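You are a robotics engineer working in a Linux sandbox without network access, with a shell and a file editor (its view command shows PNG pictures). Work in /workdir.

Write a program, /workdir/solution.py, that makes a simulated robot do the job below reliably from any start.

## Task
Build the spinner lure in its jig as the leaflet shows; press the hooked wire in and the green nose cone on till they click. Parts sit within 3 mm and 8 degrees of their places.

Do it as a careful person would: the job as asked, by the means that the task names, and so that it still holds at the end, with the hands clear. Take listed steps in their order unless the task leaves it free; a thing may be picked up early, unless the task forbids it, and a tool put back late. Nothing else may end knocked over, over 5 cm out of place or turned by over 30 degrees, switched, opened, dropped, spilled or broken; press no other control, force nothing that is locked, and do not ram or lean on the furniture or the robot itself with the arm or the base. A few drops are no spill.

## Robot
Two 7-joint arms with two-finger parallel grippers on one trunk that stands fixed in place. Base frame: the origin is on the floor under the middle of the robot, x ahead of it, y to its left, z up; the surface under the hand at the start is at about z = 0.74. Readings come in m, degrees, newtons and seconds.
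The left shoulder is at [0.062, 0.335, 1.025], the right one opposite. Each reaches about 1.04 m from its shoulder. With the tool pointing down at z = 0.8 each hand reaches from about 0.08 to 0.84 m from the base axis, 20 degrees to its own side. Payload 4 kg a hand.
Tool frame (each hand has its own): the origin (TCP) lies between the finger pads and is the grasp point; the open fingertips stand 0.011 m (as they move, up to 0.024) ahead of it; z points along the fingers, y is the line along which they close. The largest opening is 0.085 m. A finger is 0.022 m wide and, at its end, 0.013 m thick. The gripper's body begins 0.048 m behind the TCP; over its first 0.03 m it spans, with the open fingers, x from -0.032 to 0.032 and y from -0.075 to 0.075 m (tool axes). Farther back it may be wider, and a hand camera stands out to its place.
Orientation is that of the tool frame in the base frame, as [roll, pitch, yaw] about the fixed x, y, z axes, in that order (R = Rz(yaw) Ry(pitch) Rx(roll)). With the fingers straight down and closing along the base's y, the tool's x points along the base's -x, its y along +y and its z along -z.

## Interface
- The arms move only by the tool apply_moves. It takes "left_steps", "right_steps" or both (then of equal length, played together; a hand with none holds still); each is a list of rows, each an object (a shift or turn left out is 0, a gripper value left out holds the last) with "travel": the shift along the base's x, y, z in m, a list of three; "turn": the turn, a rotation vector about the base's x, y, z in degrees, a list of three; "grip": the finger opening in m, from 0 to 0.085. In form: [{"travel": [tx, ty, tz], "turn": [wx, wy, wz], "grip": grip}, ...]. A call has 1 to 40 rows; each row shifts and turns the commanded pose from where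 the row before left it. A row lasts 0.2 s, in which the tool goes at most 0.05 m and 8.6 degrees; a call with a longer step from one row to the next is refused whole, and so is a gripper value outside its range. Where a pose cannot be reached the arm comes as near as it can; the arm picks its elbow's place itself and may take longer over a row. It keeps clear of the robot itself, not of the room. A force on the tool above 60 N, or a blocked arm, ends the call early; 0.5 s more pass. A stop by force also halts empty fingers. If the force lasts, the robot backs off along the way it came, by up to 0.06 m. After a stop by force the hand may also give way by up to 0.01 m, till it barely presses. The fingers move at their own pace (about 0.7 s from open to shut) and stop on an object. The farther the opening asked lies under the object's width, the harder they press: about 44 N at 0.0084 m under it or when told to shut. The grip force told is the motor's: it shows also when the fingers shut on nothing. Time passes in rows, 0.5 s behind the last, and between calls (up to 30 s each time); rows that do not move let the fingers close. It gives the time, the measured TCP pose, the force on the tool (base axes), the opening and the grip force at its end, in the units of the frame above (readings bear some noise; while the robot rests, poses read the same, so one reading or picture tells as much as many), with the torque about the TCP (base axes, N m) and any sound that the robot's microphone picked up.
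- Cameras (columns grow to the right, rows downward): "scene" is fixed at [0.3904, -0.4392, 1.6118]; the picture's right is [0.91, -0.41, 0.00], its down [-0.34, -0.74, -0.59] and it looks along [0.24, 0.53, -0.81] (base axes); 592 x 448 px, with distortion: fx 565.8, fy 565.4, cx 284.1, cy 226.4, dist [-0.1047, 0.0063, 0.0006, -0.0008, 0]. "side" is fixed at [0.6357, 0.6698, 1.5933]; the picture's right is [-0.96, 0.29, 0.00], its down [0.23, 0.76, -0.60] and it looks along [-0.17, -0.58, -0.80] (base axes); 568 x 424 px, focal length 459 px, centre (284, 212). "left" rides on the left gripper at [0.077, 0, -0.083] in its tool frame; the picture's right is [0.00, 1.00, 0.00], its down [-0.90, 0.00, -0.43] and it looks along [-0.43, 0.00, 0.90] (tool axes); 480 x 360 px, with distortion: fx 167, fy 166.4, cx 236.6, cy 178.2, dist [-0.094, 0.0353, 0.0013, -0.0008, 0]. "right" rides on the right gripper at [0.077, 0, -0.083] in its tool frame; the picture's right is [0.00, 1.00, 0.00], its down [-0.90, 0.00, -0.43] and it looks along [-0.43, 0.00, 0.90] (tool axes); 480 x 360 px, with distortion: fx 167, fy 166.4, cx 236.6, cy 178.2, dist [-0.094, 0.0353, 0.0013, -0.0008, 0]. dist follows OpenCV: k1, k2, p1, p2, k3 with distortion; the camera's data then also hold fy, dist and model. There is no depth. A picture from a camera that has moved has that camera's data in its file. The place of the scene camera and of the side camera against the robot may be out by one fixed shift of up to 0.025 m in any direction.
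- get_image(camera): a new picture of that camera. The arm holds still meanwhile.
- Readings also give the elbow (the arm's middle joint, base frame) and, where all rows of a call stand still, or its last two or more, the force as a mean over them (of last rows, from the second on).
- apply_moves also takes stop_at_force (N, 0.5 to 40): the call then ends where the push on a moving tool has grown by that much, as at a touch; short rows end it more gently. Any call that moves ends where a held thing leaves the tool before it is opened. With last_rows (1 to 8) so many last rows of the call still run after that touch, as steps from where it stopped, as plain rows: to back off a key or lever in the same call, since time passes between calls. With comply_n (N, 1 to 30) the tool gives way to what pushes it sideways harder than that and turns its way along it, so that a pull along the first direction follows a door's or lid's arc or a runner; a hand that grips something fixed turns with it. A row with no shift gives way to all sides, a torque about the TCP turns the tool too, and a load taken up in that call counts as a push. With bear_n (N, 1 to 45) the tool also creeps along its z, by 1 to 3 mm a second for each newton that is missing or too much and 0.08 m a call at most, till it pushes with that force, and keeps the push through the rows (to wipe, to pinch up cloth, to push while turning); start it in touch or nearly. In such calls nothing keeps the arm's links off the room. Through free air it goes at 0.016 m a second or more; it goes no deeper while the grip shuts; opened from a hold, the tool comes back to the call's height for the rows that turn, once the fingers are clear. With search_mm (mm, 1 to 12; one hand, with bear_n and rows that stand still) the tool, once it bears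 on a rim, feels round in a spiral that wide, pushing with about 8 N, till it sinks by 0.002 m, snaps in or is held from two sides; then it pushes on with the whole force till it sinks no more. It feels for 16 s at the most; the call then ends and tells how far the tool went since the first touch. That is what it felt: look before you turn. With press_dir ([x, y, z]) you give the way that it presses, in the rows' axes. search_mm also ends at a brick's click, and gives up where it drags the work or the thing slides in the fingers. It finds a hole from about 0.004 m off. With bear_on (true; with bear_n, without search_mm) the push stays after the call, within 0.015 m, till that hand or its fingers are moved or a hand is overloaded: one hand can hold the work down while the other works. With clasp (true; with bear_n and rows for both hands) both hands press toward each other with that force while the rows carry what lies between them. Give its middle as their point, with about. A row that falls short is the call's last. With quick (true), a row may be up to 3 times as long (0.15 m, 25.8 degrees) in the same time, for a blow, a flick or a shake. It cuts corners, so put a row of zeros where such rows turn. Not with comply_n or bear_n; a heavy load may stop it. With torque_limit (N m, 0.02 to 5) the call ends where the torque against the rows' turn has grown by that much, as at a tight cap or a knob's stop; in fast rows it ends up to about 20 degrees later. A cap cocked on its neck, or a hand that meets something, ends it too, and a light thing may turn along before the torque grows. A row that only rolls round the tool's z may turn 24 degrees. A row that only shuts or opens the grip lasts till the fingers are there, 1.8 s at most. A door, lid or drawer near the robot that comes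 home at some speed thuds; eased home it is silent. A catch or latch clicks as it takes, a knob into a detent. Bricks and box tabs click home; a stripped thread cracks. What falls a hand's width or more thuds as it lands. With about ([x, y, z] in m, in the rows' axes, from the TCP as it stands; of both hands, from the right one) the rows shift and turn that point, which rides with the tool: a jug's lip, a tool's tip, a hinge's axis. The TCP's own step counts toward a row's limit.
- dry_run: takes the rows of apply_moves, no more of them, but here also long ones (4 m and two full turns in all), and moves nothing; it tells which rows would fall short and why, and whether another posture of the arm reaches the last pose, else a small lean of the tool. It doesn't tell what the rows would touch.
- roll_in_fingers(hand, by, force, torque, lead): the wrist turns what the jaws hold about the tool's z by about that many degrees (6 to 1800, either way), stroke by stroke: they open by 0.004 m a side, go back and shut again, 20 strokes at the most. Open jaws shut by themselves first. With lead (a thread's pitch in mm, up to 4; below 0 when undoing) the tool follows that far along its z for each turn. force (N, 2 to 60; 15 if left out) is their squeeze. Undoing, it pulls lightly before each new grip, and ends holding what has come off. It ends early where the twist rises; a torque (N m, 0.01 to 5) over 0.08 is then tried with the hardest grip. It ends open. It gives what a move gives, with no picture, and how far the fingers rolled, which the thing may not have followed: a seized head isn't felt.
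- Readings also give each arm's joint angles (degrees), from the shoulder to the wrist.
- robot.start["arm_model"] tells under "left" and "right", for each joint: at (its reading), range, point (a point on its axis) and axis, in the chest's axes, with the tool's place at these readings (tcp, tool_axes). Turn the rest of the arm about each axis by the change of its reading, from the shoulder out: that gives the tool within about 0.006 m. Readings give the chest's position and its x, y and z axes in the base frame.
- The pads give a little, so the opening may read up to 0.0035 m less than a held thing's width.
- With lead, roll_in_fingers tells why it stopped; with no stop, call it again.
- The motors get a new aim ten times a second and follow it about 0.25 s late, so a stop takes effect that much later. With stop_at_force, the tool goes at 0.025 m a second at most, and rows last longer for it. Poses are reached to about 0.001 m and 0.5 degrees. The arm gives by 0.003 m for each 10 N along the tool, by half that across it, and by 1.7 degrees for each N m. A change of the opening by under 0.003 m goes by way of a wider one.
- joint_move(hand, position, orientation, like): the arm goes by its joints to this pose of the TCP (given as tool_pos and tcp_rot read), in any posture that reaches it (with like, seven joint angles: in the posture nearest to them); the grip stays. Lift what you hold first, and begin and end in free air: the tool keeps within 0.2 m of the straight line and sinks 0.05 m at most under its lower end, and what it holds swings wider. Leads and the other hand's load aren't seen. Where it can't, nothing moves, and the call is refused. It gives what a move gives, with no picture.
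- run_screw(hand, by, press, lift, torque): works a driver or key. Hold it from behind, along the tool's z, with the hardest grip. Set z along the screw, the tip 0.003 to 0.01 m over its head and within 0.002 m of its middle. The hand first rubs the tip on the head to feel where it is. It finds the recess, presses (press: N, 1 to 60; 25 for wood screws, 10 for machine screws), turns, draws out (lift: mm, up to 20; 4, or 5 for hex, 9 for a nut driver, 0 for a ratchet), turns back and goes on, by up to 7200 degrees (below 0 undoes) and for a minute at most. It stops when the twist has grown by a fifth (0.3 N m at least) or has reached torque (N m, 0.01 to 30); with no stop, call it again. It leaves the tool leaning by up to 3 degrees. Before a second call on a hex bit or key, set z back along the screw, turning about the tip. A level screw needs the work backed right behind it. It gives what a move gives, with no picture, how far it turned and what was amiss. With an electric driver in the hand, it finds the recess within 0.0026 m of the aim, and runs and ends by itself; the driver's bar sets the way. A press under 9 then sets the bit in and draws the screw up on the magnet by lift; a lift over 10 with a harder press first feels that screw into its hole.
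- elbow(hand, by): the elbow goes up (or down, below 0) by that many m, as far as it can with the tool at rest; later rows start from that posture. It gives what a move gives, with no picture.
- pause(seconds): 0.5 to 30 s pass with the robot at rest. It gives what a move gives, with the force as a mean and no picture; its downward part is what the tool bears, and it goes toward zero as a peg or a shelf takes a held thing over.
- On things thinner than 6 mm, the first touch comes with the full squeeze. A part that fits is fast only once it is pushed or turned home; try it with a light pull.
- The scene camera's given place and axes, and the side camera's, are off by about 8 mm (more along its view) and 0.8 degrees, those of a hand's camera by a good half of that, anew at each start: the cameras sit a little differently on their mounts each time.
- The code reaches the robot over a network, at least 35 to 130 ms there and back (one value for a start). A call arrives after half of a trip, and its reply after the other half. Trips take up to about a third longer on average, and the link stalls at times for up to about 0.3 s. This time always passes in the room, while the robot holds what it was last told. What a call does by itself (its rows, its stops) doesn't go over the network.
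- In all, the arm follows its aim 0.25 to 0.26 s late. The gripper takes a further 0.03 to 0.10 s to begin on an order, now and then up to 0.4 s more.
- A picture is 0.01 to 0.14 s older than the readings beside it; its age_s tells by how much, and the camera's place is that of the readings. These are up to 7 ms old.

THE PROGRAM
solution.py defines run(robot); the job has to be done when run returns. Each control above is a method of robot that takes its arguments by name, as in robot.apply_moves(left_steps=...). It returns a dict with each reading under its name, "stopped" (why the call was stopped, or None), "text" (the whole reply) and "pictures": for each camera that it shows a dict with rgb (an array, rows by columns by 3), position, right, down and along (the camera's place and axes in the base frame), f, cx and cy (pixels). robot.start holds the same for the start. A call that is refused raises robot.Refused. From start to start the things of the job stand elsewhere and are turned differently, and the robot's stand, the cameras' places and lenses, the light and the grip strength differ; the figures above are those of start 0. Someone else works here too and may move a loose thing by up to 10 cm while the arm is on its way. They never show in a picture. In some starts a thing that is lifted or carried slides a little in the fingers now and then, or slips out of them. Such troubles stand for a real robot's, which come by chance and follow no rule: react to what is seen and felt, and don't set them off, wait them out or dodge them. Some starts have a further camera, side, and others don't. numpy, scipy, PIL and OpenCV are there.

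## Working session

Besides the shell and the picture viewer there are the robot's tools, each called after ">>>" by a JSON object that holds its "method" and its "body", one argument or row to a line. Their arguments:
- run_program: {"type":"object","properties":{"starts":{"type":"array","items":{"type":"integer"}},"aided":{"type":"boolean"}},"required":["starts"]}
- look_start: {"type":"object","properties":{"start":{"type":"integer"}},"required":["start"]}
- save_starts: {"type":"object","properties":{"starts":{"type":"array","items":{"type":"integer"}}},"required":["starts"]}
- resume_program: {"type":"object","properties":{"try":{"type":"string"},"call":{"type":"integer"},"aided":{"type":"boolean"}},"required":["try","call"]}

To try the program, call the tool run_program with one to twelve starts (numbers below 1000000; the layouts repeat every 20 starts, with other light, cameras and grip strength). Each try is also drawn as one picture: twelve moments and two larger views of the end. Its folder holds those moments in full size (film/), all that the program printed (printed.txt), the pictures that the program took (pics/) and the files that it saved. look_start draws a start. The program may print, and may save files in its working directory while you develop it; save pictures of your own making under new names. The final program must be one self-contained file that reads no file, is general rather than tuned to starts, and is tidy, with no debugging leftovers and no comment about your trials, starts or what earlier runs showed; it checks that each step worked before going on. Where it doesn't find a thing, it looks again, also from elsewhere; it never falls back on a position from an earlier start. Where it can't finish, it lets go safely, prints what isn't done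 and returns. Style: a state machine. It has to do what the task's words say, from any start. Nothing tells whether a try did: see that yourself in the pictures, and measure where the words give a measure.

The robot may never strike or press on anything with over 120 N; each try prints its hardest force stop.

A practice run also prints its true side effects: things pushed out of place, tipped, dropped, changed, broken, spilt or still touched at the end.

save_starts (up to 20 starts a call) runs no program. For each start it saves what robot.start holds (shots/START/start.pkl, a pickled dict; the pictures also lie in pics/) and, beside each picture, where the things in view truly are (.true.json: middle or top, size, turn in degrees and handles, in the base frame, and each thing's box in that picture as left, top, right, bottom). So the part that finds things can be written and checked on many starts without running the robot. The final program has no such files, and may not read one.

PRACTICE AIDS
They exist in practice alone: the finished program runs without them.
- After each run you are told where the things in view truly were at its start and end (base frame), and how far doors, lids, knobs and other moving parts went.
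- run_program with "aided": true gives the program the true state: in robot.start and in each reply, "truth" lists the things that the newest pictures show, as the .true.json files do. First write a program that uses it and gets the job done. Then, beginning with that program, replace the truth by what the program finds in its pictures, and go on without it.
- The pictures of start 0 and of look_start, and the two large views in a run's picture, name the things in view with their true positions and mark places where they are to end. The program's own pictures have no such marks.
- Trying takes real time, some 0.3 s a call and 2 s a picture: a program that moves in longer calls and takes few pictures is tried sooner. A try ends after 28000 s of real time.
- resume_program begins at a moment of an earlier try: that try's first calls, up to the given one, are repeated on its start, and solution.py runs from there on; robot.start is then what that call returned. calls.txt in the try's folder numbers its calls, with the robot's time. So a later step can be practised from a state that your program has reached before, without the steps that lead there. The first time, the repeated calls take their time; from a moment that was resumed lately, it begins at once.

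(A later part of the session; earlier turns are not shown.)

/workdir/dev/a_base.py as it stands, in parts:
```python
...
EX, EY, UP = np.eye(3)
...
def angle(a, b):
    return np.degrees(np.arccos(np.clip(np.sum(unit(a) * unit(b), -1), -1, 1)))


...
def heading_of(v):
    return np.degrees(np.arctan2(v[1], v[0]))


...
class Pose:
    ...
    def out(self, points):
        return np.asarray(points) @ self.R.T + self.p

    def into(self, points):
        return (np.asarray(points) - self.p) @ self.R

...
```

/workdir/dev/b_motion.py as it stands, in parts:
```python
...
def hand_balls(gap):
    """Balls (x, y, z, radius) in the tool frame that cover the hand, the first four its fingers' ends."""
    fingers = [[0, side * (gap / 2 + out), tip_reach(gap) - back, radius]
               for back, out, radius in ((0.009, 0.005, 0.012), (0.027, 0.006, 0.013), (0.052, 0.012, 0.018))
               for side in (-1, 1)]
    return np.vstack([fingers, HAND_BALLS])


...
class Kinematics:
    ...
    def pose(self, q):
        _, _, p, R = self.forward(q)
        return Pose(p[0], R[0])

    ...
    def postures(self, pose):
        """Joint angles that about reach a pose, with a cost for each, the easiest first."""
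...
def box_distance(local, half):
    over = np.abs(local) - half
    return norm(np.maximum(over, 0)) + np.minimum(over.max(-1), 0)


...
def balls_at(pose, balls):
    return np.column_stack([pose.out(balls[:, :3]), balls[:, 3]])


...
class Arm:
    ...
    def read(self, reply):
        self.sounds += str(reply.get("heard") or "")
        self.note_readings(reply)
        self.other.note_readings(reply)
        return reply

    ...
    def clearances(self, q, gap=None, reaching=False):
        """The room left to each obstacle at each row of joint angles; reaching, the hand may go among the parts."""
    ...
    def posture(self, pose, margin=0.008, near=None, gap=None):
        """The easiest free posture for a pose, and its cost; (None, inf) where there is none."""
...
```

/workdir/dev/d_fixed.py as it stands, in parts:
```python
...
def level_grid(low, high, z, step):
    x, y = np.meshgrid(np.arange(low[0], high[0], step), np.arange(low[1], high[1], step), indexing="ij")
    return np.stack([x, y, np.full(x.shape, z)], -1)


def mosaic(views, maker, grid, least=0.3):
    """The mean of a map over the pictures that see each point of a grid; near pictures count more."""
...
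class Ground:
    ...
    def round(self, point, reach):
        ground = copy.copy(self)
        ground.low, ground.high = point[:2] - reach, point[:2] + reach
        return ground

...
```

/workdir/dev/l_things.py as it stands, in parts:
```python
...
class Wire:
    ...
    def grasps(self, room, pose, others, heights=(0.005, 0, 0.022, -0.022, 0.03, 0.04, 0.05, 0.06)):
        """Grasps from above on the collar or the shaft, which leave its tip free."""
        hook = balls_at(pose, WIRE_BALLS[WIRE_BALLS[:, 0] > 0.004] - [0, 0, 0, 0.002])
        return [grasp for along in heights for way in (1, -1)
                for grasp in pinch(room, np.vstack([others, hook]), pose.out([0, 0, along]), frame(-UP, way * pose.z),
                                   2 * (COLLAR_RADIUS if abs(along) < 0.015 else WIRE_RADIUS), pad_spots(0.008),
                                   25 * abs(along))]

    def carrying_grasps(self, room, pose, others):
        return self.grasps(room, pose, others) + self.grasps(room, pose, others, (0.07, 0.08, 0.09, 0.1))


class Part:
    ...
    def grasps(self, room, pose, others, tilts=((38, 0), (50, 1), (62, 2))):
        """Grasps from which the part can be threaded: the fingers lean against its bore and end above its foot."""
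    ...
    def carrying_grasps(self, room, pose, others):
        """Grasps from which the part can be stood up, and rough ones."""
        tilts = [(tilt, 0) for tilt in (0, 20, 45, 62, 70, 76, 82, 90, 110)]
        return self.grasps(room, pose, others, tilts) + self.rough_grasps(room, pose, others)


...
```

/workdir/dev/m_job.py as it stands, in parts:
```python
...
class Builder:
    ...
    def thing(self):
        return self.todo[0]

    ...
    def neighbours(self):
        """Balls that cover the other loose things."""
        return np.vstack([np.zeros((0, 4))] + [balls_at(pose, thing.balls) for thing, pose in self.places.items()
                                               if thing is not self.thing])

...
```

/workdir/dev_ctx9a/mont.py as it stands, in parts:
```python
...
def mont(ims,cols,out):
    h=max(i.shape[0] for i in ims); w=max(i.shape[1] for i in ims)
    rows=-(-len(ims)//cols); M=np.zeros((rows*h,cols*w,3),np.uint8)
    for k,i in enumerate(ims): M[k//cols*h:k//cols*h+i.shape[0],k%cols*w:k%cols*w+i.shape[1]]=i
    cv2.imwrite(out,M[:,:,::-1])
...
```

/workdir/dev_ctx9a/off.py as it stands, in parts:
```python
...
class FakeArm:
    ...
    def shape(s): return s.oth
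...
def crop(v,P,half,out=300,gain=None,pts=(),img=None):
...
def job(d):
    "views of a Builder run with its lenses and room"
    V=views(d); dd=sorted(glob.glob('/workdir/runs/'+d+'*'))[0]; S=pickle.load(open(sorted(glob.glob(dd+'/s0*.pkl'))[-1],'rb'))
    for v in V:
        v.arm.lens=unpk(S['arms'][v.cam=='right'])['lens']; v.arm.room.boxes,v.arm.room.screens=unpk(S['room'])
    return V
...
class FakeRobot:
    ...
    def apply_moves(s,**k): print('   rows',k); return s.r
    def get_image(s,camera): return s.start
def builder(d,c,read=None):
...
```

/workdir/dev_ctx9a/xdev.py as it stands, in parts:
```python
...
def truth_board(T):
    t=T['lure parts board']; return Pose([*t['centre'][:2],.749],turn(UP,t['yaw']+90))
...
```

```bash
cd /workdir/runs; cut -c1-210 037_start165/log.txt | head -60
```

```text
find_workplace:hooked wire c0 p0 t0 cpu1
  board [-0.   0.3  0. ] 0.0 jig [-0.3  0.3  0. ] 0.1 leaflets [array([0.79, 0.05, 0.83])]
calibrate_hands:hooked wire c9 p4 t19 cpu3
  jig(12) [ 0.8 -0.6  0. ] -0.0
  places(5) hook [ 1.3 -0.9  1.1] dir -1.6 tilt -1.4 roll -10 | oran [0.2 0.1 0.2] tilt 0/0 | bras [ 1.  -0.   0.1] tilt 0/0 | red  [-0.2  0.7  1.9] tilt 0/0 | prop [ 0.1 -3.8 -3. ] yaw 8 tilt 72/85 | yell [ 0.
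  board [0.2 0.3 0. ] 0.1 holder [0.055 0.105 0.017] [7, 5]
locate:hooked wire c29 p12 t56 cpu11
  at [0.5 1.1 0.1] dir 0.3 tilt 0.1 roll -11 pick
pick:hooked wire c34 p14 t70 cpu12
  grasp l cost 3.1 open 19/3 head -5 tilt 0 [-60.   -0.   19.3]
  !! the left arm was stopped: stopped (left hand): the held thing left the tool; the commanded pose is now the measured one
recover:hooked wire c36 p14 t74 cpu12
locate:hooked wire c39 p14 t84 cpu12
  places(5) hook [ 0.3 -1.3  2. ] dir -2.0 tilt -1.4 roll -12 | oran [ 0.1 -0.1  0.2] tilt 0/0 | bras [ 0.6 -0.1  0.1] tilt 0/0 | red  [-0.3  0.6  1.4] tilt 0/0 | prop [-0.5 -3.3 -3.1] yaw 6 tilt 65/85 | yell [
  at [ 0.2 -0.3 -1.3] dir -0.6 tilt 1.8 roll -12 pick
pick:hooked wire c58 p21 t120 cpu21
set_aside:hooked wire c58 p21 t120 cpu22
  !! the fingers have no way to the hooked wire
recover:hooked wire c59 p21 t137 cpu22
locate:hooked wire c59 p21 t137 cpu22
  at [-0.1 -0.6 -2. ] dir -0.7 tilt 2.1 roll -12 pick
pick:hooked wire c66 p23 t153 cpu22
set_aside:hooked wire c66 p23 t153 cpu22
  !! the fingers have no way to the hooked wire
recover:hooked wire c67 p23 t165 cpu23
locate:hooked wire c67 p23 t165 cpu23
  at [ 0.1 -0.3 -1.7] dir -0.7 tilt 2.1 roll -13 pick
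pick:hooked wire c74 p25 t181 cpu23
set_aside:hooked wire c74 p25 t181 cpu23
  !! the fingers have no way to the hooked wire
recover:hooked wire c75 p25 t194 cpu24
locate:hooked wire c75 p25 t194 cpu24
  at [ 0.2 -0.4 -1.5] dir -0.7 tilt 2.0 roll -12 pick
pick:hooked wire c82 p27 t210 cpu24
set_aside:hooked wire c82 p27 t210 cpu24
  !! the fingers have no way to the hooked wire
give_up:hooked wire c83 p27 t223 cpu24
END t223 calls 83 pics 27 {'get_image': (27, 36), 'joint_move': (53, 189), 'apply_moves': (3, 5)}
```

```bash
cd /workdir/runs; sed -n '/^locate:red/,$p' 037_start171/log.txt | cut -c1-210 | head -110
```

```text
locate:red bead c224 p50 t403 cpu28
  at [-0.1  0.4 -0.5] tilt 0/5 pick
pick:red bead c230 p52 t414 cpu28
  grasp l cost 0.0 open 34/18 head -135 tilt 38 [-7.1  0.  19.7]
  gap 17.6 [ 0.1  0.2 -0.6]
thread:red bead c242 p53 t430 cpu29
  !! the left arm was stopped: stopped (left hand): the held thing left the tool; the commanded pose is now the measured one
recover:red bead c244 p53 t434 cpu29
locate:red bead c246 p53 t440 cpu29
  places(5) red  [-0.7  0.3  1.5] tilt 0/5 | prop [-0.1  0.1  1.6] yaw 0 tilt 9/0 | yell [-1.8  1.4  3.1] tilt 40/180 | nose [-2.5 -1.3  1.3] tilt 110/98 yaw -53
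  at [-0.7  0.3  1.5] tilt 0/5 locate
locate:red bead c261 p60 t465 cpu34
  places(5) red  [-0.8  0.5  1.5] tilt 0/5 | prop [ 0.6  0.6 -0.2] yaw 0 tilt 5/0 | yell [-1.1  0.8  2.1] tilt 0/180 | nose [-2.8 -1.4  0.9] tilt 107/98 yaw -33
  at [-0.8  0.5  1.5] tilt 0/5 locate
locate:red bead c279 p67 t501 cpu39
  places(5) red  [-0.7  0.5  1.4] tilt 0/5 | prop [0.5 0.8 0.3] yaw -0 tilt 2/0 | yell [-1.   1.   2.1] tilt 0/180 | nose [-2.7 -1.7  0.7] tilt 99/98 yaw -15
  at [-0.3  0.3  0.3] tilt 0/5 pick
pick:red bead c297 p74 t536 cpu45
  grasp l cost 0.0 open 34/18 head -120 tilt 38 [-6.5 -0.  19.1]
  gap 17.9 [0.1 0.7 0.2]
thread:red bead c310 p75 t560 cpu45
  shaft 3 [ 0.6 -0.3 -0. ] dir 2.2 tilt 0.0 roll 0
  load(3) [ 0.3  0.8 -0.4] tilt 0/14 moved [ 3.7  0.1 -3.8] [ 0. -0. -0.] gap 17.9
    felt [ 410.9 -200.9  930.5] [ 0.9 -2.   0.1] ('stopped in row 1 (left hand): it sank and bears again, or is held from two sides; the commanded pose is now th', None)
slide_down:red bead c327 p78 t583 cpu46
    l stop  short 43.3 F [ 0.2 -0.8  0.8] load [ 411.  -201.   930.4] 
    l stop  short 43.3 F [-1.1 -0.5  0.4] load [ 411.  -201.   930.4] 
    l stop  short 43.2 F [ 0.1 -2.1  0.8] load [ 411.  -200.9  930.3] 
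check:red bead c333 p78 t589 cpu46
  seated [ 0.2  0.1 -0.4] tilt 0/0 False [-0.3 -0.4  0.2]
  TRUE [0.41, -0.202, 0.886] 107.0 0 jig [0.41, -0.215] -90.0
next_thing:red bead c335 p80 t589 cpu46
locate:propeller c336 p80 t592 cpu46
  at [0.2 0.3 0. ] yaw -0 tilt 0/0 pick
pick:propeller c343 p82 t602 cpu48
  grasp l cost 0.0 open 28/12 head 37 tilt 38 [-7.3 -0.  20. ]
  gap 12.1 [0.3 0.  1.6]
thread:propeller c352 p83 t622 cpu48
  shaft 3 [ 0.5 -1.2 -0. ] dir 2.2 tilt 0.0 roll 0
  load(3) [-0.4  0.9  0.4] yaw -1 tilt 0/0 moved [-1.1  0.8 -1.3] [ 0.  0. -0.] gap 12.1
    felt [ 410.  -201.   900.3] [1.1 0.  0.5] ('stopped in row 1 (left hand): it sank and bears again, or is held from two sides; the commanded pose is now th', None)
slide_down:propeller c374 p86 t660 cpu49
check:propeller c377 p86 t663 cpu49
  seated [-0.  -1.1 -0.6] yaw -1 tilt 0/0 skew -1.6 true 90.0 [-0.2  0.5 -0.6]
check_blades:propeller c379 p88 t663 cpu50
  seated [ 0.2 -0.  -1.4] yaw 1 tilt 0/0 skew 0.4 true 90.0 [-1.2  0.7 -1.4]
  TRUE [0.411, -0.202, 0.9] 90.0 0 jig [0.41, -0.215] -90.0
next_thing:propeller c383 p90 t667 cpu51
locate:yellow bead c384 p90 t671 cpu51
  places(5) yell [0.3 0.4 1.1] tilt 0/180 | nose [-3.2 -1.6  1.6] tilt 106/98 yaw -28
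  at [-0.2 -0.1  0.5] tilt 0/180 pick
pick:yellow bead c406 p97 t711 cpu54
set_aside:yellow bead c406 p97 t711 cpu54
  !! the fingers have no way to the yellow bead
recover:yellow bead c407 p97 t723 cpu57
locate:yellow bead c407 p97 t723 cpu57
  places(5) yell [-0.3  0.6  2. ] tilt 0/180 | nose [-3.1 -1.8  1.6] tilt 106/98 yaw -28
  at [-0.9 -0.3  0.5] tilt 0/180 pick
pick:yellow bead c425 p104 t753 cpu60
set_aside:yellow bead c425 p104 t753 cpu60
  !! the fingers have no way to the yellow bead
recover:yellow bead c427 p104 t767 cpu64
locate:yellow bead c427 p104 t767 cpu64
  places(5) yell [-0.7  0.7  2.3] tilt 0/180 | nose [-3.6 -1.6  2. ] tilt 108/98 yaw -31
  at [-0.6  0.1  0.5] tilt 0/180 pick
pick:yellow bead c445 p111 t797 cpu66
set_aside:yellow bead c445 p111 t797 cpu66
  !! the fingers have no way to the yellow bead
recover:yellow bead c447 p111 t810 cpu69
locate:yellow bead c447 p111 t810 cpu69
  places(5) yell [-0.5  0.6  1.9] tilt 0/180 | nose [-3.5 -1.8  1.8] tilt 105/98 yaw -26
  at [-0.5  0.6  1.9] tilt 0/180 search
search:yellow bead c465 p118 t840 cpu72
  places(3) yell [-0.6  0.2  3.3] tilt 0/180
locate:yellow bead c473 p121 t859 cpu72
  places(5) yell [-0.2  0.6  1.8] tilt 0/180 | nose [-3.6 -1.8  2.2] tilt 105/98 yaw -27
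  at [-0.1  0.2  0.5] tilt 0/180 pick
pick:yellow bead c498 p128 t904 cpu75
set_aside:yellow bead c498 p128 t904 cpu75
  !! the fingers have no way to the yellow bead
give_up:yellow bead c500 p128 t917 cpu78
END t917 calls 500 pics 128 {'get_image': (128, 144), 'joint_move': (235, 692), 'apply_moves': (137, 249)}
```

```bash
cd /workdir/runs; sed -n '/^locate:brass/,$p' 037_start175/log.txt | cut -c1-210 | head -110
```

```text
locate:brass body c135 p29 t261 cpu18
  at [-0.4  0.5  0. ] tilt 0/0 pick
pick:brass body c143 p31 t275 cpu19
  grasp l cost 0.0 open 35/19 head -120 tilt 38 [-2.8  0.  14.8]
  gap 18.6 [ 0.1 -0.4  0.5]
thread:brass body c155 p32 t298 cpu20
  !! the left arm was stopped: stopped (left hand): the held thing left the tool; the commanded pose is now the measured one
recover:brass body c157 p32 t302 cpu20
locate:brass body c159 p32 t308 cpu20
  at [-58.2  23.3  71.2] tilt 0/101 search
search:brass body c164 p34 t319 cpu20
  places(3) bras [ 0.4 -0.   0.8] tilt 92/101
locate:brass body c171 p37 t333 cpu21
  at [-0.1 -0.2  0.2] tilt 95/101 pick
pick:brass body c184 p40 t351 cpu22
set_aside:brass body c184 p40 t351 cpu22
  grasp l cost 2.0 open 35/19 head -50 tilt 55 [-5.   0.2 19.5]
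  gap 18.9 [-0.2 -0.4  0.2]
    l stop  short 4.2 F [-0.3  1.1 -0.2] load [269.1  -3.9 767.7] 
    l stop  short 4.1 F [ 0.  -0.7  0. ] load [269.1  -4.3 767.7] 
  laid [-1.9 -3.3  4.7] tilt 3/0 lean 3
locate:brass body c207 p41 t391 cpu26
  at [0.  0.8 0. ] tilt 0/0 pick
pick:brass body c212 p43 t397 cpu26
  grasp l cost 0.0 open 35/19 head -144 tilt 38 [-2.8  0.  14.8]
  gap 18.4 [-0.8 -1.   0.5]
  !! the brass body has left the left hand
recover:brass body c224 p44 t421 cpu27
locate:brass body c226 p44 t428 cpu27
  at [-0.6  2.3 59.1] tilt 0/0 search
search:brass body c231 p46 t439 cpu28
  places(3) bras [0.1 0.4 1.4] tilt 0/0
locate:brass body c238 p49 t454 cpu28
  at [-0.3  0.9  0. ] tilt 0/0 pick
pick:brass body c246 p51 t464 cpu29
  grasp l cost 0.0 open 35/19 head 180 tilt 38 [-2.8 -0.  14.8]
  gap 19.0 [0.3 0.3 0.6]
  !! the brass body has left the left hand
recover:brass body c259 p52 t487 cpu30
locate:brass body c261 p52 t493 cpu30
  at [-0.8  0.3 61.3] tilt 0/0 search
search:brass body c266 p54 t504 cpu31
  places(5) bras [-0.1 -0.4  0.7] tilt 0/0 | red  [-0.4  0.9  2.2] tilt 0/0 | prop [0.3 0.2 1.8] yaw -0 tilt 8/0 | yell [0.5 0.8 1.1] tilt 0/0 | nose [0.1 0.4 0.9] tilt 0/0 yaw -42
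  places(14) bras [ 0.1 -0.   1.5] tilt 0/0
locate:brass body c297 p68 t567 cpu39
  at [-0.4 -0.8  0. ] tilt 0/0 pick
pick:brass body c302 p70 t578 cpu40
set_aside:brass body c302 p70 t578 cpu40
  !! the fingers have no way to the brass body
recover:brass body c303 p70 t589 cpu45
locate:brass body c303 p70 t589 cpu45
  at [-0.2 -0.5  0. ] tilt 0/0 pick
pick:brass body c308 p72 t600 cpu46
set_aside:brass body c308 p72 t600 cpu46
  !! the fingers have no way to the brass body
recover:brass body c309 p72 t610 cpu50
locate:brass body c309 p72 t610 cpu50
  at [-0.  -0.6  0. ] tilt 0/0 pick
pick:brass body c314 p74 t621 cpu51
set_aside:brass body c314 p74 t621 cpu52
  !! the fingers have no way to the brass body
give_up:brass body c315 p74 t631 cpu56
END t631 calls 315 pics 74 {'get_image': (74, 94), 'joint_move': (134, 446), 'apply_moves': (107, 171)}
```

```bash
cd /workdir/dev; cat > /tmp/t.py <<'EOF'
exec(open('/workdir/dev/off.py').read())
np.set_printoptions(suppress=True,linewidth=200)
V=job('037_start165')
ims=[np.clip(v.rgb*1.3,0,255).astype(np.uint8) for v in V[12:14]+V[19:21]]
V=job('037_start171')
ims+=[np.clip(v.rgb*1.3,0,255).astype(np.uint8) for v in [V[52],V[53],V[54],V[95],V[96]]]
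V=job('037_start175')
ims+=[np.clip(v.rgb*1.3,0,255).astype(np.uint8) for v in [V[43],V[51],V[69]]]
mont(ims,4,'/tmp/m.png')
b,T=builder('037_start165',34)
L=b.left; print(L.pose.p,angle(L.pose.z,-UP),L.gap)
for g in (.085,.019):
    hb=balls_at(L.pose,hand_balls(g)[:2]); print(g,hb.round(3),[ (n,box_distance(p.into(hb[:,:3]),h).round(3)-hb[:,3]) for n,(p,h) in b.room.boxes.items() if n in('holder','parts')])
print(b.room.boxes['holder'][0].p)
EOF
python3 /tmp/t.py
```

```text
[0.4747 0.3095 0.8046] 12.403571681212002 0.085
0.085 [[0.434 0.334 0.802 0.012]
 [0.516 0.286 0.803 0.012]] [('parts', array([0.01 , 0.011])), ('holder', array([0.022, 0.021]))]
0.019 [[0.464 0.319 0.79  0.012]
 [0.489 0.305 0.79  0.012]] [('parts', array([-0.002, -0.002])), ('holder', array([-0.006, -0.005]))]
[0.475  0.3004 0.766 ]
```

View /tmp/m.png

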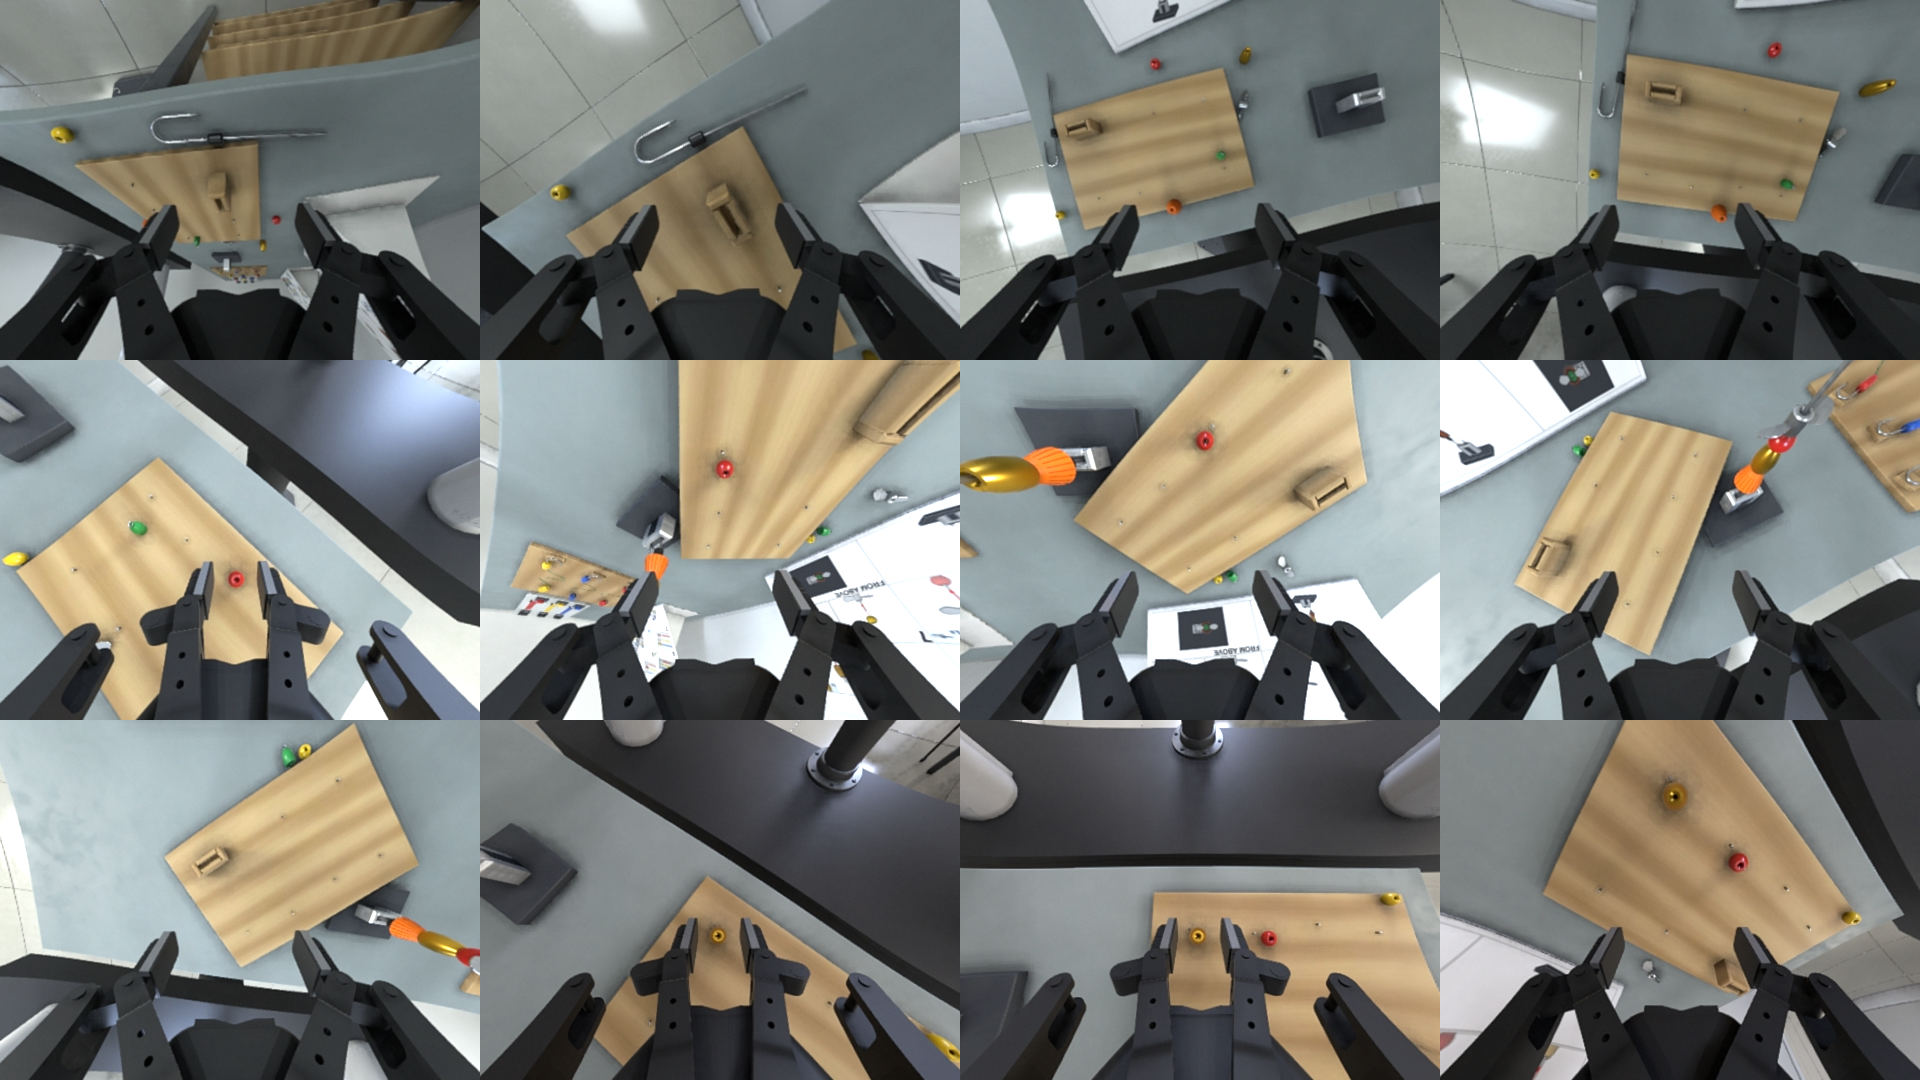

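```bash
cd /workdir/runs; sed -n 229,246p 037_start171/calls.txt; for d in *_start{11,31,51,91,111,131,151}; do [ -f $d/log.txt ] && { echo == $d; sed -n '/^pick:red/,/^slide_down:red/p' $d/log.txt | grep -v "^locate\|shaft\|felt" | cut -c1-150 | head -6; }; done 2>/dev/null; cat ../dev/xtest.py; sed -n 1,60p ../dev/xdev.py | cut -c1-220
```

```text
229 414.0 s joint_move
230 414.1 s get_image
231 415.6 s apply_moves
232 418.0 s joint_move
233 420.2 s joint_move
234 420.2 s get_image
235 422.6 s apply_moves
236 423.4 s apply_moves
237 424.1 s apply_moves
238 424.9 s apply_moves
239 425.7 s apply_moves
240 427.2 s apply_moves
241 428.4 s apply_moves
242 429.5 s apply_moves
243 432.8 s joint_move
244 433.6 s joint_move
245 434.8 s apply_moves
246 439.7 s joint_move
== 006_start11
== 007_start31
== 021_start51
pick:red bead c204 p39 t395 cpu43
  grasp cost 0.0 open 34/18 head -135 tilt 38 [-7.1  0.  19.7]
  gap 17.5 [-0.4 -0.5  1.1]
thread:red bead c213 p40 t410 cpu44
  !! the left arm was stopped: stopped (left hand): the held thing left the tool; the commanded pose is now the measured one
recover:red bead c214 p40 t412 cpu44
== 024_start51
pick:red bead c228 p47 t459 cpu62
  grasp cost 0.0 open 34/18 head -135 tilt 38 [-7.1  0.  19.7]
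  gap 17.7 [-0.2  0.6  1.9]
thread:red bead c236 p48 t474 cpu64
  load(3) [0.  0.2 1. ] tilt 16/40 moved [-5.7  0.3  2.8] [  4. -15.   3.] gap 17.2
thread:red bead c250 p51 t493 cpu65
== 025_start51
pick:red bead c256 p55 t526 cpu54
  grasp l cost 0.0 open 34/18 head -135 tilt 38 [-7.1  0.  19.7]
  gap 17.6 [-0.3 -0.4  1.4]
thread:red bead c266 p56 t540 cpu54
  load(3) [-0.1  0.2  0.8] tilt 0/39 moved [-5.5  0.3  2.5] [-0. -0.  0.] gap 17.2
  load(3) [-0.1 -0.   0.2] tilt 22/40 moved [ 0.4 -0.   0.2] [  4. -21.   3.] gap 17.2
== 026_start51
pick:red bead c309 p60 t605 cpu73
  grasp l cost 0.0 open 34/18 head -135 tilt 38 [-7.1  0.  19.7]
  gap 17.3 [-1.1  0.1  1.1]
thread:red bead c317 p61 t618 cpu73
  !! the left arm was stopped: stopped (left hand): the held thing left the tool; the commanded pose is now the measured one
recover:red bead c318 p61 t622 cpu73
== 027_start51
pick:red bead c248 p52 t483 cpu48
  grasp l cost 0.0 open 34/18 head -135 tilt 38 [-7.1  0.  19.7]
  gap 17.7 [0.1 1.2 0.1]
thread:red bead c260 p53 t499 cpu48
  !! the left arm was stopped: stopped (left hand): the held thing left the tool; the commanded pose is now the measured one
recover:red bead c261 p53 t501 cpu48
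== 027_start91
pick:red bead c215 p40 t416 cpu46
  grasp l cost 0.0 open 34/18 head -135 tilt 38 [-7.1  0.  19.7]
  gap 17.8 [-0.2  1.3 -0.9]
thread:red bead c229 p41 t434 cpu47
  load(3) [-0.5  0.4  0.1] tilt 0/2 moved [-0.4 -0.1 -0.5] [ 0. -0. -0.] gap 17.8
slide_down:red bead c247 p44 t471 cpu48
== 030_start111
== 031_start111
== 033_start131
== 035_start151
pick:red bead c203 p39 t373 cpu19
  grasp l cost 0.0 open 34/18 head -135 tilt 38 [-7.1  0.  19.7]
  gap 17.3 [-0.8  0.3  0.1]
thread:red bead c215 p40 t389 cpu19
  !! the left arm was stopped: stopped (left hand): the held thing left the tool; the commanded pose is now the measured one
recover:red bead c216 p40 t391 cpu19
def _test(self):
    base=Builder.skew
    for off in (12,-25,8,60,-7):
        for o in (off,0):
            log('== aim',o)
            Builder.skew=lambda s,p,o=o:(base(s,p)-o+90)%180-90
            self.setbacks=0; st=self.check_blades
            while st.__name__!='next_thing' and st.__name__!='give_up': st=st()
    return self.next_thing
Builder.test=_test
import pickle, os, time as _time
np.set_printoptions(precision=4, suppress=True, linewidth=200)
class Spy:
    "records calls, pictures and truth"
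    def __init__(s, robot, verbose=False):
        s._r = robot; s.start = robot.start; s.Refused = robot.Refused; s.truth = {}; s.n = 0; s.verbose = verbose; s.tag=''
        s._t(robot.start); s.last = robot.start; s.wall={}; s.calls=0
    def _t(s, o):
        for t in o.get('truth', []) or []: s.truth[t['name']] = t
    def __getattr__(s, name):
        f = getattr(s._r, name)
        def g(**k):
            t0=_time.time()
            try: o = f(**k)
            except s.Refused as e: log('    REFUSED',name,k.get('hand'),str(e)[:100]); raise
            s.calls+=1; s._t(o); w=s.wall.setdefault(name,[0,0]); w[0]+=1; w[1]+=_time.time()-t0
            if 'left_tool_pos' in o: s.last = o
            if 'search_mm' in k: s.felt=(o['stopped'] or '')[:110],o.get('heard')
            if name == 'get_image':
                p = dict(o['pictures'][k['camera']]); p['cam'] = k['camera']; p['tag'] = s.tag
                p['read'] = {a: v for a, v in s.last.items() if a not in ('pictures', 'arm_model', 'text', 'truth')}
                p['truth'] = dict(s.truth)
                pickle.dump(p, open('p%03d.pkl' % s.n, 'wb')); s.n += 1
            return o
        return g
def setup(robot):
    spy = Spy(robot); room = Room(0.74)
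    L, R = Arm(spy, 'left', room), Arm(spy, 'right', room); L.other, R.other = R, L
    return spy, room, L, R
def truth_room(spy, room):
    T = spy.truth
    if 'lure leaflet' in T:
        t = T['lure leaflet']; f = level(t['yaw'] + 90); b = np.array([*t['centre'][:2], 0.74]) - f * 0.0965
        Rl = turn(UP, t['yaw'] + 90) @ turn(EY, 28)
        room.put('leaflet', Pose(b + Rl @ [0.1, 0, 0.15], Rl), [0.2, 0.44, 0.32])
    t = T['lure jig']; room.put('jig', Pose(t['centre'], turn(UP, t['yaw'])), t['size'])
    t = T['lure parts board']; b = Pose([*t['centre'][:2], 0.7445], turn(UP, t['yaw'])); room.put('board', b, [.32,.22,.009])
    room.put('holder', b @ Pose([-.105,.055,.02]), [.05,.025,.04])
def eye_pose(target, dist, heading, tilt, off=0):
    R = leaning(heading, tilt)
    d = R @ LENS.R @ np.array([0, -np.sin(np.radians(off)), np.cos(np.radians(off))])
    return Pose(np.array(target) - d * dist - R @ LENS.p, R)
def log(*a):
    with open('log.txt','a') as f: print(*a,file=f)
def best_view(a,target,dist,headings,tilts,off=5):
    C=[]
    for hd in headings:
        for t in tilts:
            P=eye_pose(target,dist,hd,t,off); q,c=a.posture(P,near=a.q,margin=0.012)
            if q is not None: C.append((c,hd,t,P,q))
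    if not C: log('no view',target,headings,tilts); return None
    c,hd,t,P,q=min(C,key=lambda z:z[0]); a.go(P,q); log(a.side,a.robot.tag,hd,t,'%.1f'%c,np.round(q),a.reply['time']); return a.look()
def truth_wire(t):
    s=level(t['yaw']); d=level(t['yaw']-90)*np.sin(np.radians(t['tilt']))+UP*np.cos(np.radians(t['tilt']))
    R=frame(d,s); return Pose(np.array(t['centre'])-R@[.011,0,.027],R)
def wire_error(W,t):
    return '%s dir %.1f tilt %.1f roll %.0f'%(np.round((W.out([.011,0,.027])-t['centre'])*1000,1),(heading_of(W.x)-t['yaw']+180)%360-180,angle(W.z,UP)-t['tilt'],np.degrees(np.arcsin(W.x[2])))
def truth_board(T):
    t=T['lure parts board']; return Pose([*t['centre'][:2],.749],turn(UP,t['yaw']+90))
NAMES=['lure skirt','brass lure body','red bead','lure propeller','yellow bead','nose cone']
```

```bash
cd /workdir/dev; cat > /tmp/t.py <<'EOF'
exec(open('/workdir/dev/off.py').read())
np.set_printoptions(suppress=True,linewidth=200)
b,T=builder('037_start175',303)
L=b.left; P=b.places[b.thing]; print(P.p,P.z,b.board.p,heading_of(b.board.x),T['lure parts board'],{t.name:p.p.round(3) for t,p in b.places.items()})
print({n:p.p.round(3) for n,(p,h) in b.room.boxes.items()})
G=b.thing.grasps(b.room,P,b.neighbours()); print(len(G),sorted(round(g.cost,1) for g in G)[:20])
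G=b.thing.carrying_grasps(b.room,P,b.neighbours()); print(len(G),sorted(round(g.cost,1) for g in G)[:20])
for g in sorted(G,key=lambda g:g.cost)[:8]:
    q,c=L.posture(g.above,.002,gap=g.opening); o,cs=L.kin.postures(g.above)
    print(round(g.cost,1),round(heading_of(g.pose.x)),round(angle(g.pose.z,-UP)),q is None,len(o),len(o) and L.clearances(o[0],g.opening).round(3))
EOF
python3 /tmp/t.py
```

```text
[0.2716 0.0002 0.763 ] [0. 0. 1.] [0.33   0.1044 0.749 ] -0.28137653693520726 {'name': 'lure parts board', 'centre': [0.33, 0.104, 0.761], 'size': [0.32, 0.22, 0.043], 'yaw': -90.0, 'tilt': 0, 'foot_top_z': [0.74, 0.783]} {'red bead': array([0.276, 0.08 , 0.758]), 'propeller': array([0.477, 0.123, 0.749]), 'yellow bead': array([0.23 , 0.24 , 0.756]), 'nose cone': array([0.487, 0.045, 0.752]), 'brass body': array([0.272, 0.   , 0.763])}
{'tall things': array([ 0.878, -1.116,  0.74 ]), 'parts': array([0.55, 0.  , 0.74]), 'plate': array([ 0.36 , -0.266,  0.747]), 'block': array([ 0.36 , -0.266,  0.766]), 'screen 0': array([ 0.7  , -0.095,  0.833]), 'screen 1': array([ 0.769, -0.85 ,  0.833]), 'board': array([0.33 , 0.104, 0.744]), 'holder': array([ 0.275, -0.   ,  0.766]), 'hook': array([ 0.36 , -0.261,  0.821]), 'shaft': array([ 0.36 , -0.253,  0.891])}
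0 []
0 []
```

```bash
cd /workdir; cat > solution.py <<'EOF'
import numpy as np, cv2
def show(tag,r):
    T={t['name']:t for t in r.get('truth',[]) or []}
    print(tag,np.round(r['left_tool_pos'],4),'F',r['left_wrist_force'],'Tq',r['left_wrist_torque'],'gap',r['left_finger_gap'],r['left_grasp_force'],r.get('stopped'),[(n[:6],T[n]['centre'],T[n]['tilt']) for n in ('red bead','lure parts board') if n in T])
def run(robot):
    show('start',robot.pause(seconds=.6))
    r=robot.get_image(camera='left'); cv2.imwrite('a0.png',r['pictures']['left']['rgb'][...,::-1]); show('img',r)
    for i in range(6):
        robot.apply_moves(left_steps=[{'travel':[0,0,.005 if i<2 else .0125]}])
        show('up',robot.pause(seconds=.6))
        r=robot.get_image(camera='left'); show('  img',r)
    cv2.imwrite('a1.png',r['pictures']['left']['rgb'][...,::-1])
    r=robot.get_image(camera='scene'); cv2.imwrite('a2.png',r['pictures']['scene']['rgb'][...,::-1])
EOF
```

```text
(no output)
```

>>> {"method": "resume_program", "body": {
  "try": "037_start171",
  "call": 241,
  "aided": true
}}

```text
start 171: the program crashed; ended at 417 s after 2 calls; force stops 0; side effects: lure red is still touched; picture: runs/038_start171/film.png
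truly, at the start (base frame, m): lure skirt middle [0.593, 0.201, 0.753], turned -179.0 degrees; brass lure body middle [0.28, 0.266, 0.754], turned 154.0 degrees; red bead middle [0.351, 0.178, 0.757], turned 11.0 degrees; lure propeller middle [0.52, 0.124, 0.756], turned 168.0 degrees; yellow bead middle [0.522, -0.028, 0.748], turned 69.0 degrees; hooked wire middle [0.408, -0.016, 0.748], turned 111.0 degrees; nose cone middle [0.391, 0.055, 0.763], turned 36.0 degrees; lure parts board middle [0.42, 0.145, 0.761], turned -90.0 degrees; lure jig middle [0.41, -0.215, 0.766], turned -90.0 degrees; lure leaflet middle [0.758, 0.029, 0.873], turned -79.0 degrees; red beaded hook middle [0.509, -0.512, 0.756], turned -76.0 degrees
truly, at the end (base frame, m): lure skirt middle [0.41, -0.202, 0.837], turned 68.0 degrees; brass lure body middle [0.411, -0.202, 0.864], turned -134.0 degrees; red bead middle [0.352, 0.179, 0.757], turned 9.0 degrees; lure propeller middle [0.52, 0.124, 0.756], turned 167.0 degrees; yellow bead middle [0.522, -0.028, 0.748], turned 69.0 degrees; hooked wire middle [0.41, -0.213, 0.843], turned -90.0 degrees; nose cone middle [0.39, 0.056, 0.763], turned 35.0 degrees; lure parts board middle [0.42, 0.146, 0.761], turned -91.0 degrees; blue beaded hook middle [0.412, -0.526, 0.756], turned -96.0 degrees; yellow beaded hook middle [0.327, -0.508, 0.756], turned -82.0 degrees; red beaded hook middle [0.509, -0.512, 0.756], turned -76.0 degrees; yellow rig braid middle [0.34, -0.613, 0.75]; blue rig braid middle [0.42, -0.628, 0.75]; rig parts board middle [0.42, -0.625, 0.747], turned -90.0 degrees; red rig braid middle [0.508, -0.619, 0.75]; yellow lead weight middle [0.346, -0.697, 0.757], turned -104.0 degrees
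start [0.3558 0.1834 0.777 ] F [0.4, 0.4, -0.5] Tq [0.04, -0.07, 0.19] gap 0.0176 40.5 None [('red be', [0.352, 0.179, 0.757], 5), ('lure p', [0.42, 0.146, 0.762], 0)]
Traceback (most recent call last):
  File "solution.py", line 7, in run
    r=robot.get_image(camera='left'); cv2.imwrite('a0.png',r['pictures']['left']['rgb'][...,::-1]); show('img',r)
                                                                                                    ~~~~^^^^^^^^^
  File "solution.py", line 4, in show
    print(tag,np.round(r['left_tool_pos'],4),'F',r['left_wrist_force'],'Tq',r['left_wrist_torque'],'gap',r['left_finger_gap'],r['left_grasp_force'],r.get('stopped'),[(n[:6],T[n]['centre'],T[n]['tilt']) for n in ('red bead','lure parts board') if n in T])
                       ~^^^^^^^^^^^^^^^^^
KeyError: 'left_tool_pos'
```

```bash
cd /workdir; cat > solution.py <<'EOF'
import numpy as np, cv2
def show(tag,r):
    T={t['name']:t for t in r.get('truth',[]) or []}
    if 'left_tool_pos' in r: print(tag,np.round(r['left_tool_pos'],4),'F',r['left_wrist_force'],'Tq',r['left_wrist_torque'],'gap',r['left_finger_gap'],r['left_grasp_force'],r.get('stopped'))
    else: print(tag,[(n[:6],T[n]['centre'],T[n]['tilt']) for n in ('red bead','lure parts board') if n in T])
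def run(robot):
    show('start',robot.pause(seconds=.6))
    r=robot.get_image(camera='left'); cv2.imwrite('a0.png',r['pictures']['left']['rgb'][...,::-1]); show('img',r)
    for i in range(6):
        robot.apply_moves(left_steps=[{'travel':[0,0,.005 if i<2 else .0125]}])
        show('up',robot.pause(seconds=.6))
        r=robot.get_image(camera='left'); show('  img',r)
    cv2.imwrite('a1.png',r['pictures']['left']['rgb'][...,::-1])
    r=robot.get_image(camera='scene'); cv2.imwrite('a2.png',r['pictures']['scene']['rgb'][...,::-1])
EOF
```

```text
(no output)
```

>>> {"method": "resume_program", "body": {
  "try": "037_start171",
  "call": 241,
  "aided": true
}}

```text
start 171: the program ran to its end; ended at 429 s after 21 calls; force stops 0; side effects: none; picture: runs/039_start171/film.png
truly, at the start (base frame, m): lure skirt middle [0.593, 0.201, 0.753], turned -179.0 degrees; brass lure body middle [0.28, 0.266, 0.754], turned 154.0 degrees; red bead middle [0.351, 0.178, 0.757], turned 11.0 degrees; lure propeller middle [0.52, 0.124, 0.756], turned 168.0 degrees; yellow bead middle [0.522, -0.028, 0.748], turned 69.0 degrees; hooked wire middle [0.408, -0.016, 0.748], turned 111.0 degrees; nose cone middle [0.391, 0.055, 0.763], turned 36.0 degrees; lure parts board middle [0.42, 0.145, 0.761], turned -90.0 degrees; lure jig middle [0.41, -0.215, 0.766], turned -90.0 degrees; lure leaflet middle [0.758, 0.029, 0.873], turned -79.0 degrees; red beaded hook middle [0.509, -0.512, 0.756], turned -76.0 degrees
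truly, at the end (base frame, m): lure skirt middle [0.41, -0.202, 0.837], turned 68.0 degrees; brass lure body middle [0.411, -0.202, 0.864], turned -134.0 degrees; red bead middle [0.359, 0.185, 0.756], turned -6.0 degrees; lure propeller middle [0.521, 0.127, 0.756], turned 164.0 degrees; yellow bead middle [0.522, -0.028, 0.748], turned 69.0 degrees; hooked wire middle [0.41, -0.213, 0.843], turned -90.0 degrees; nose cone middle [0.396, 0.063, 0.763], turned 36.0 degrees; lure parts board middle [0.423, 0.154, 0.761], turned -94.0 degrees; blue beaded hook middle [0.412, -0.526, 0.756], turned -96.0 degrees; yellow beaded hook middle [0.327, -0.508, 0.756], turned -82.0 degrees; red beaded hook middle [0.509, -0.512, 0.756], turned -76.0 degrees; yellow rig braid middle [0.34, -0.613, 0.75]; blue rig braid middle [0.42, -0.628, 0.75]; rig parts board middle [0.42, -0.625, 0.747], turned -90.0 degrees; red rig braid middle [0.508, -0.619, 0.75]; yellow lead weight middle [0.346, -0.697, 0.757], turned -104.0 degrees
start [0.3558 0.1834 0.777 ] F [0.4, 0.4, -0.5] Tq [0.04, -0.07, 0.19] gap 0.0176 40.5 None
img [('red be', [0.352, 0.179, 0.757], 4), ('lure p', [0.42, 0.146, 0.761], 0)]
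up [0.3567 0.183  0.7808] F [-0.5, -0.8, -3.0] Tq [-0.03, -0.06, 0.1] gap 0.0176 41.1 None
  img [('red be', [0.353, 0.18, 0.761], 4), ('lure p', [0.421, 0.145, 0.764], 1)]
up [0.3563 0.1828 0.7867] F [-1.3, -0.1, -3.7] Tq [-0.04, 0.06, -0.15] gap 0.0176 40.2 None
  img [('red be', [0.355, 0.181, 0.765], 5), ('lure p', [0.422, 0.146, 0.767], 3)]
up [0.3557 0.1834 0.7982] F [-0.2, -0.3, -2.9] Tq [-0.02, -0.03, -0.13] gap 0.0168 40.6 None
  img [('red be', [0.355, 0.183, 0.776], 10), ('lure p', [0.422, 0.148, 0.773], 6)]
up [0.3551 0.1833 0.811 ] F [0.8, -0.6, -3.6] Tq [-0.03, -0.05, 0.0] gap 0.0156 41.4 None
  img [('red be', [0.355, 0.183, 0.788], 13), ('lure p', [0.422, 0.148, 0.78], 10)]
up [0.3559 0.183  0.8242] F [0.6, 0.3, 0.4] Tq [0.04, -0.01, 0.02] gap 0.0001 33.1 None
  img [('red be', [0.359, 0.185, 0.756], 0), ('lure p', [0.423, 0.154, 0.761], 0)]
up [0.3558 0.183  0.8246] F [0.2, 0.5, -0.4] Tq [0.02, 0.03, 0.02] gap 0.0001 32.8 None
  img [('red be', [0.359, 0.185, 0.756], 0), ('lure p', [0.423, 0.154, 0.761], 0)]
```

```bash
cd /workdir/dev; cat > /tmp/t.py <<'EOF'
exec(open('/workdir/dev/off.py').read())
np.set_printoptions(suppress=True,linewidth=200)
V=job('037_start171')
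P=[0.351,0.178,0.755]
ims=[crop(V[i],P,.025,400) for i in (50,51,52)]
T=V[54].truth['red bead']['centre']
ims+=[crop(V[i],T,.025,400) for i in (53,54,73,74)]
a=cv2.imread('/workdir/runs/039_start171/a0.png')[...,::-1]; ims.append(cv2.resize(a[150:300,165:315],(400,400),interpolation=cv2.INTER_CUBIC))
# rectified boards
for d in ('037_start171','037_start175','037_start165','037_start166'):
    V=job(d); W=[v for v in V[:12] if v.tag.startswith('calib')]; T=V[11].truth
    B=truth_board(T); g=B.out(level_grid((-.11,-.16),(.11,.16),0,.0008))
    rgb=np.dstack([mosaic(W,lambda r,k=k:r[...,k],g,.01) for k in range(3)])
    im=np.zeros((400,400,3),np.uint8); im[:rgb.shape[0]]=np.clip(rgb*1.3,0,255)[:,:400]; ims.append(im)
mont(ims,4,'/tmp/m.png')
EOF
python3 /tmp/t.py
```

```text
(no output)
```

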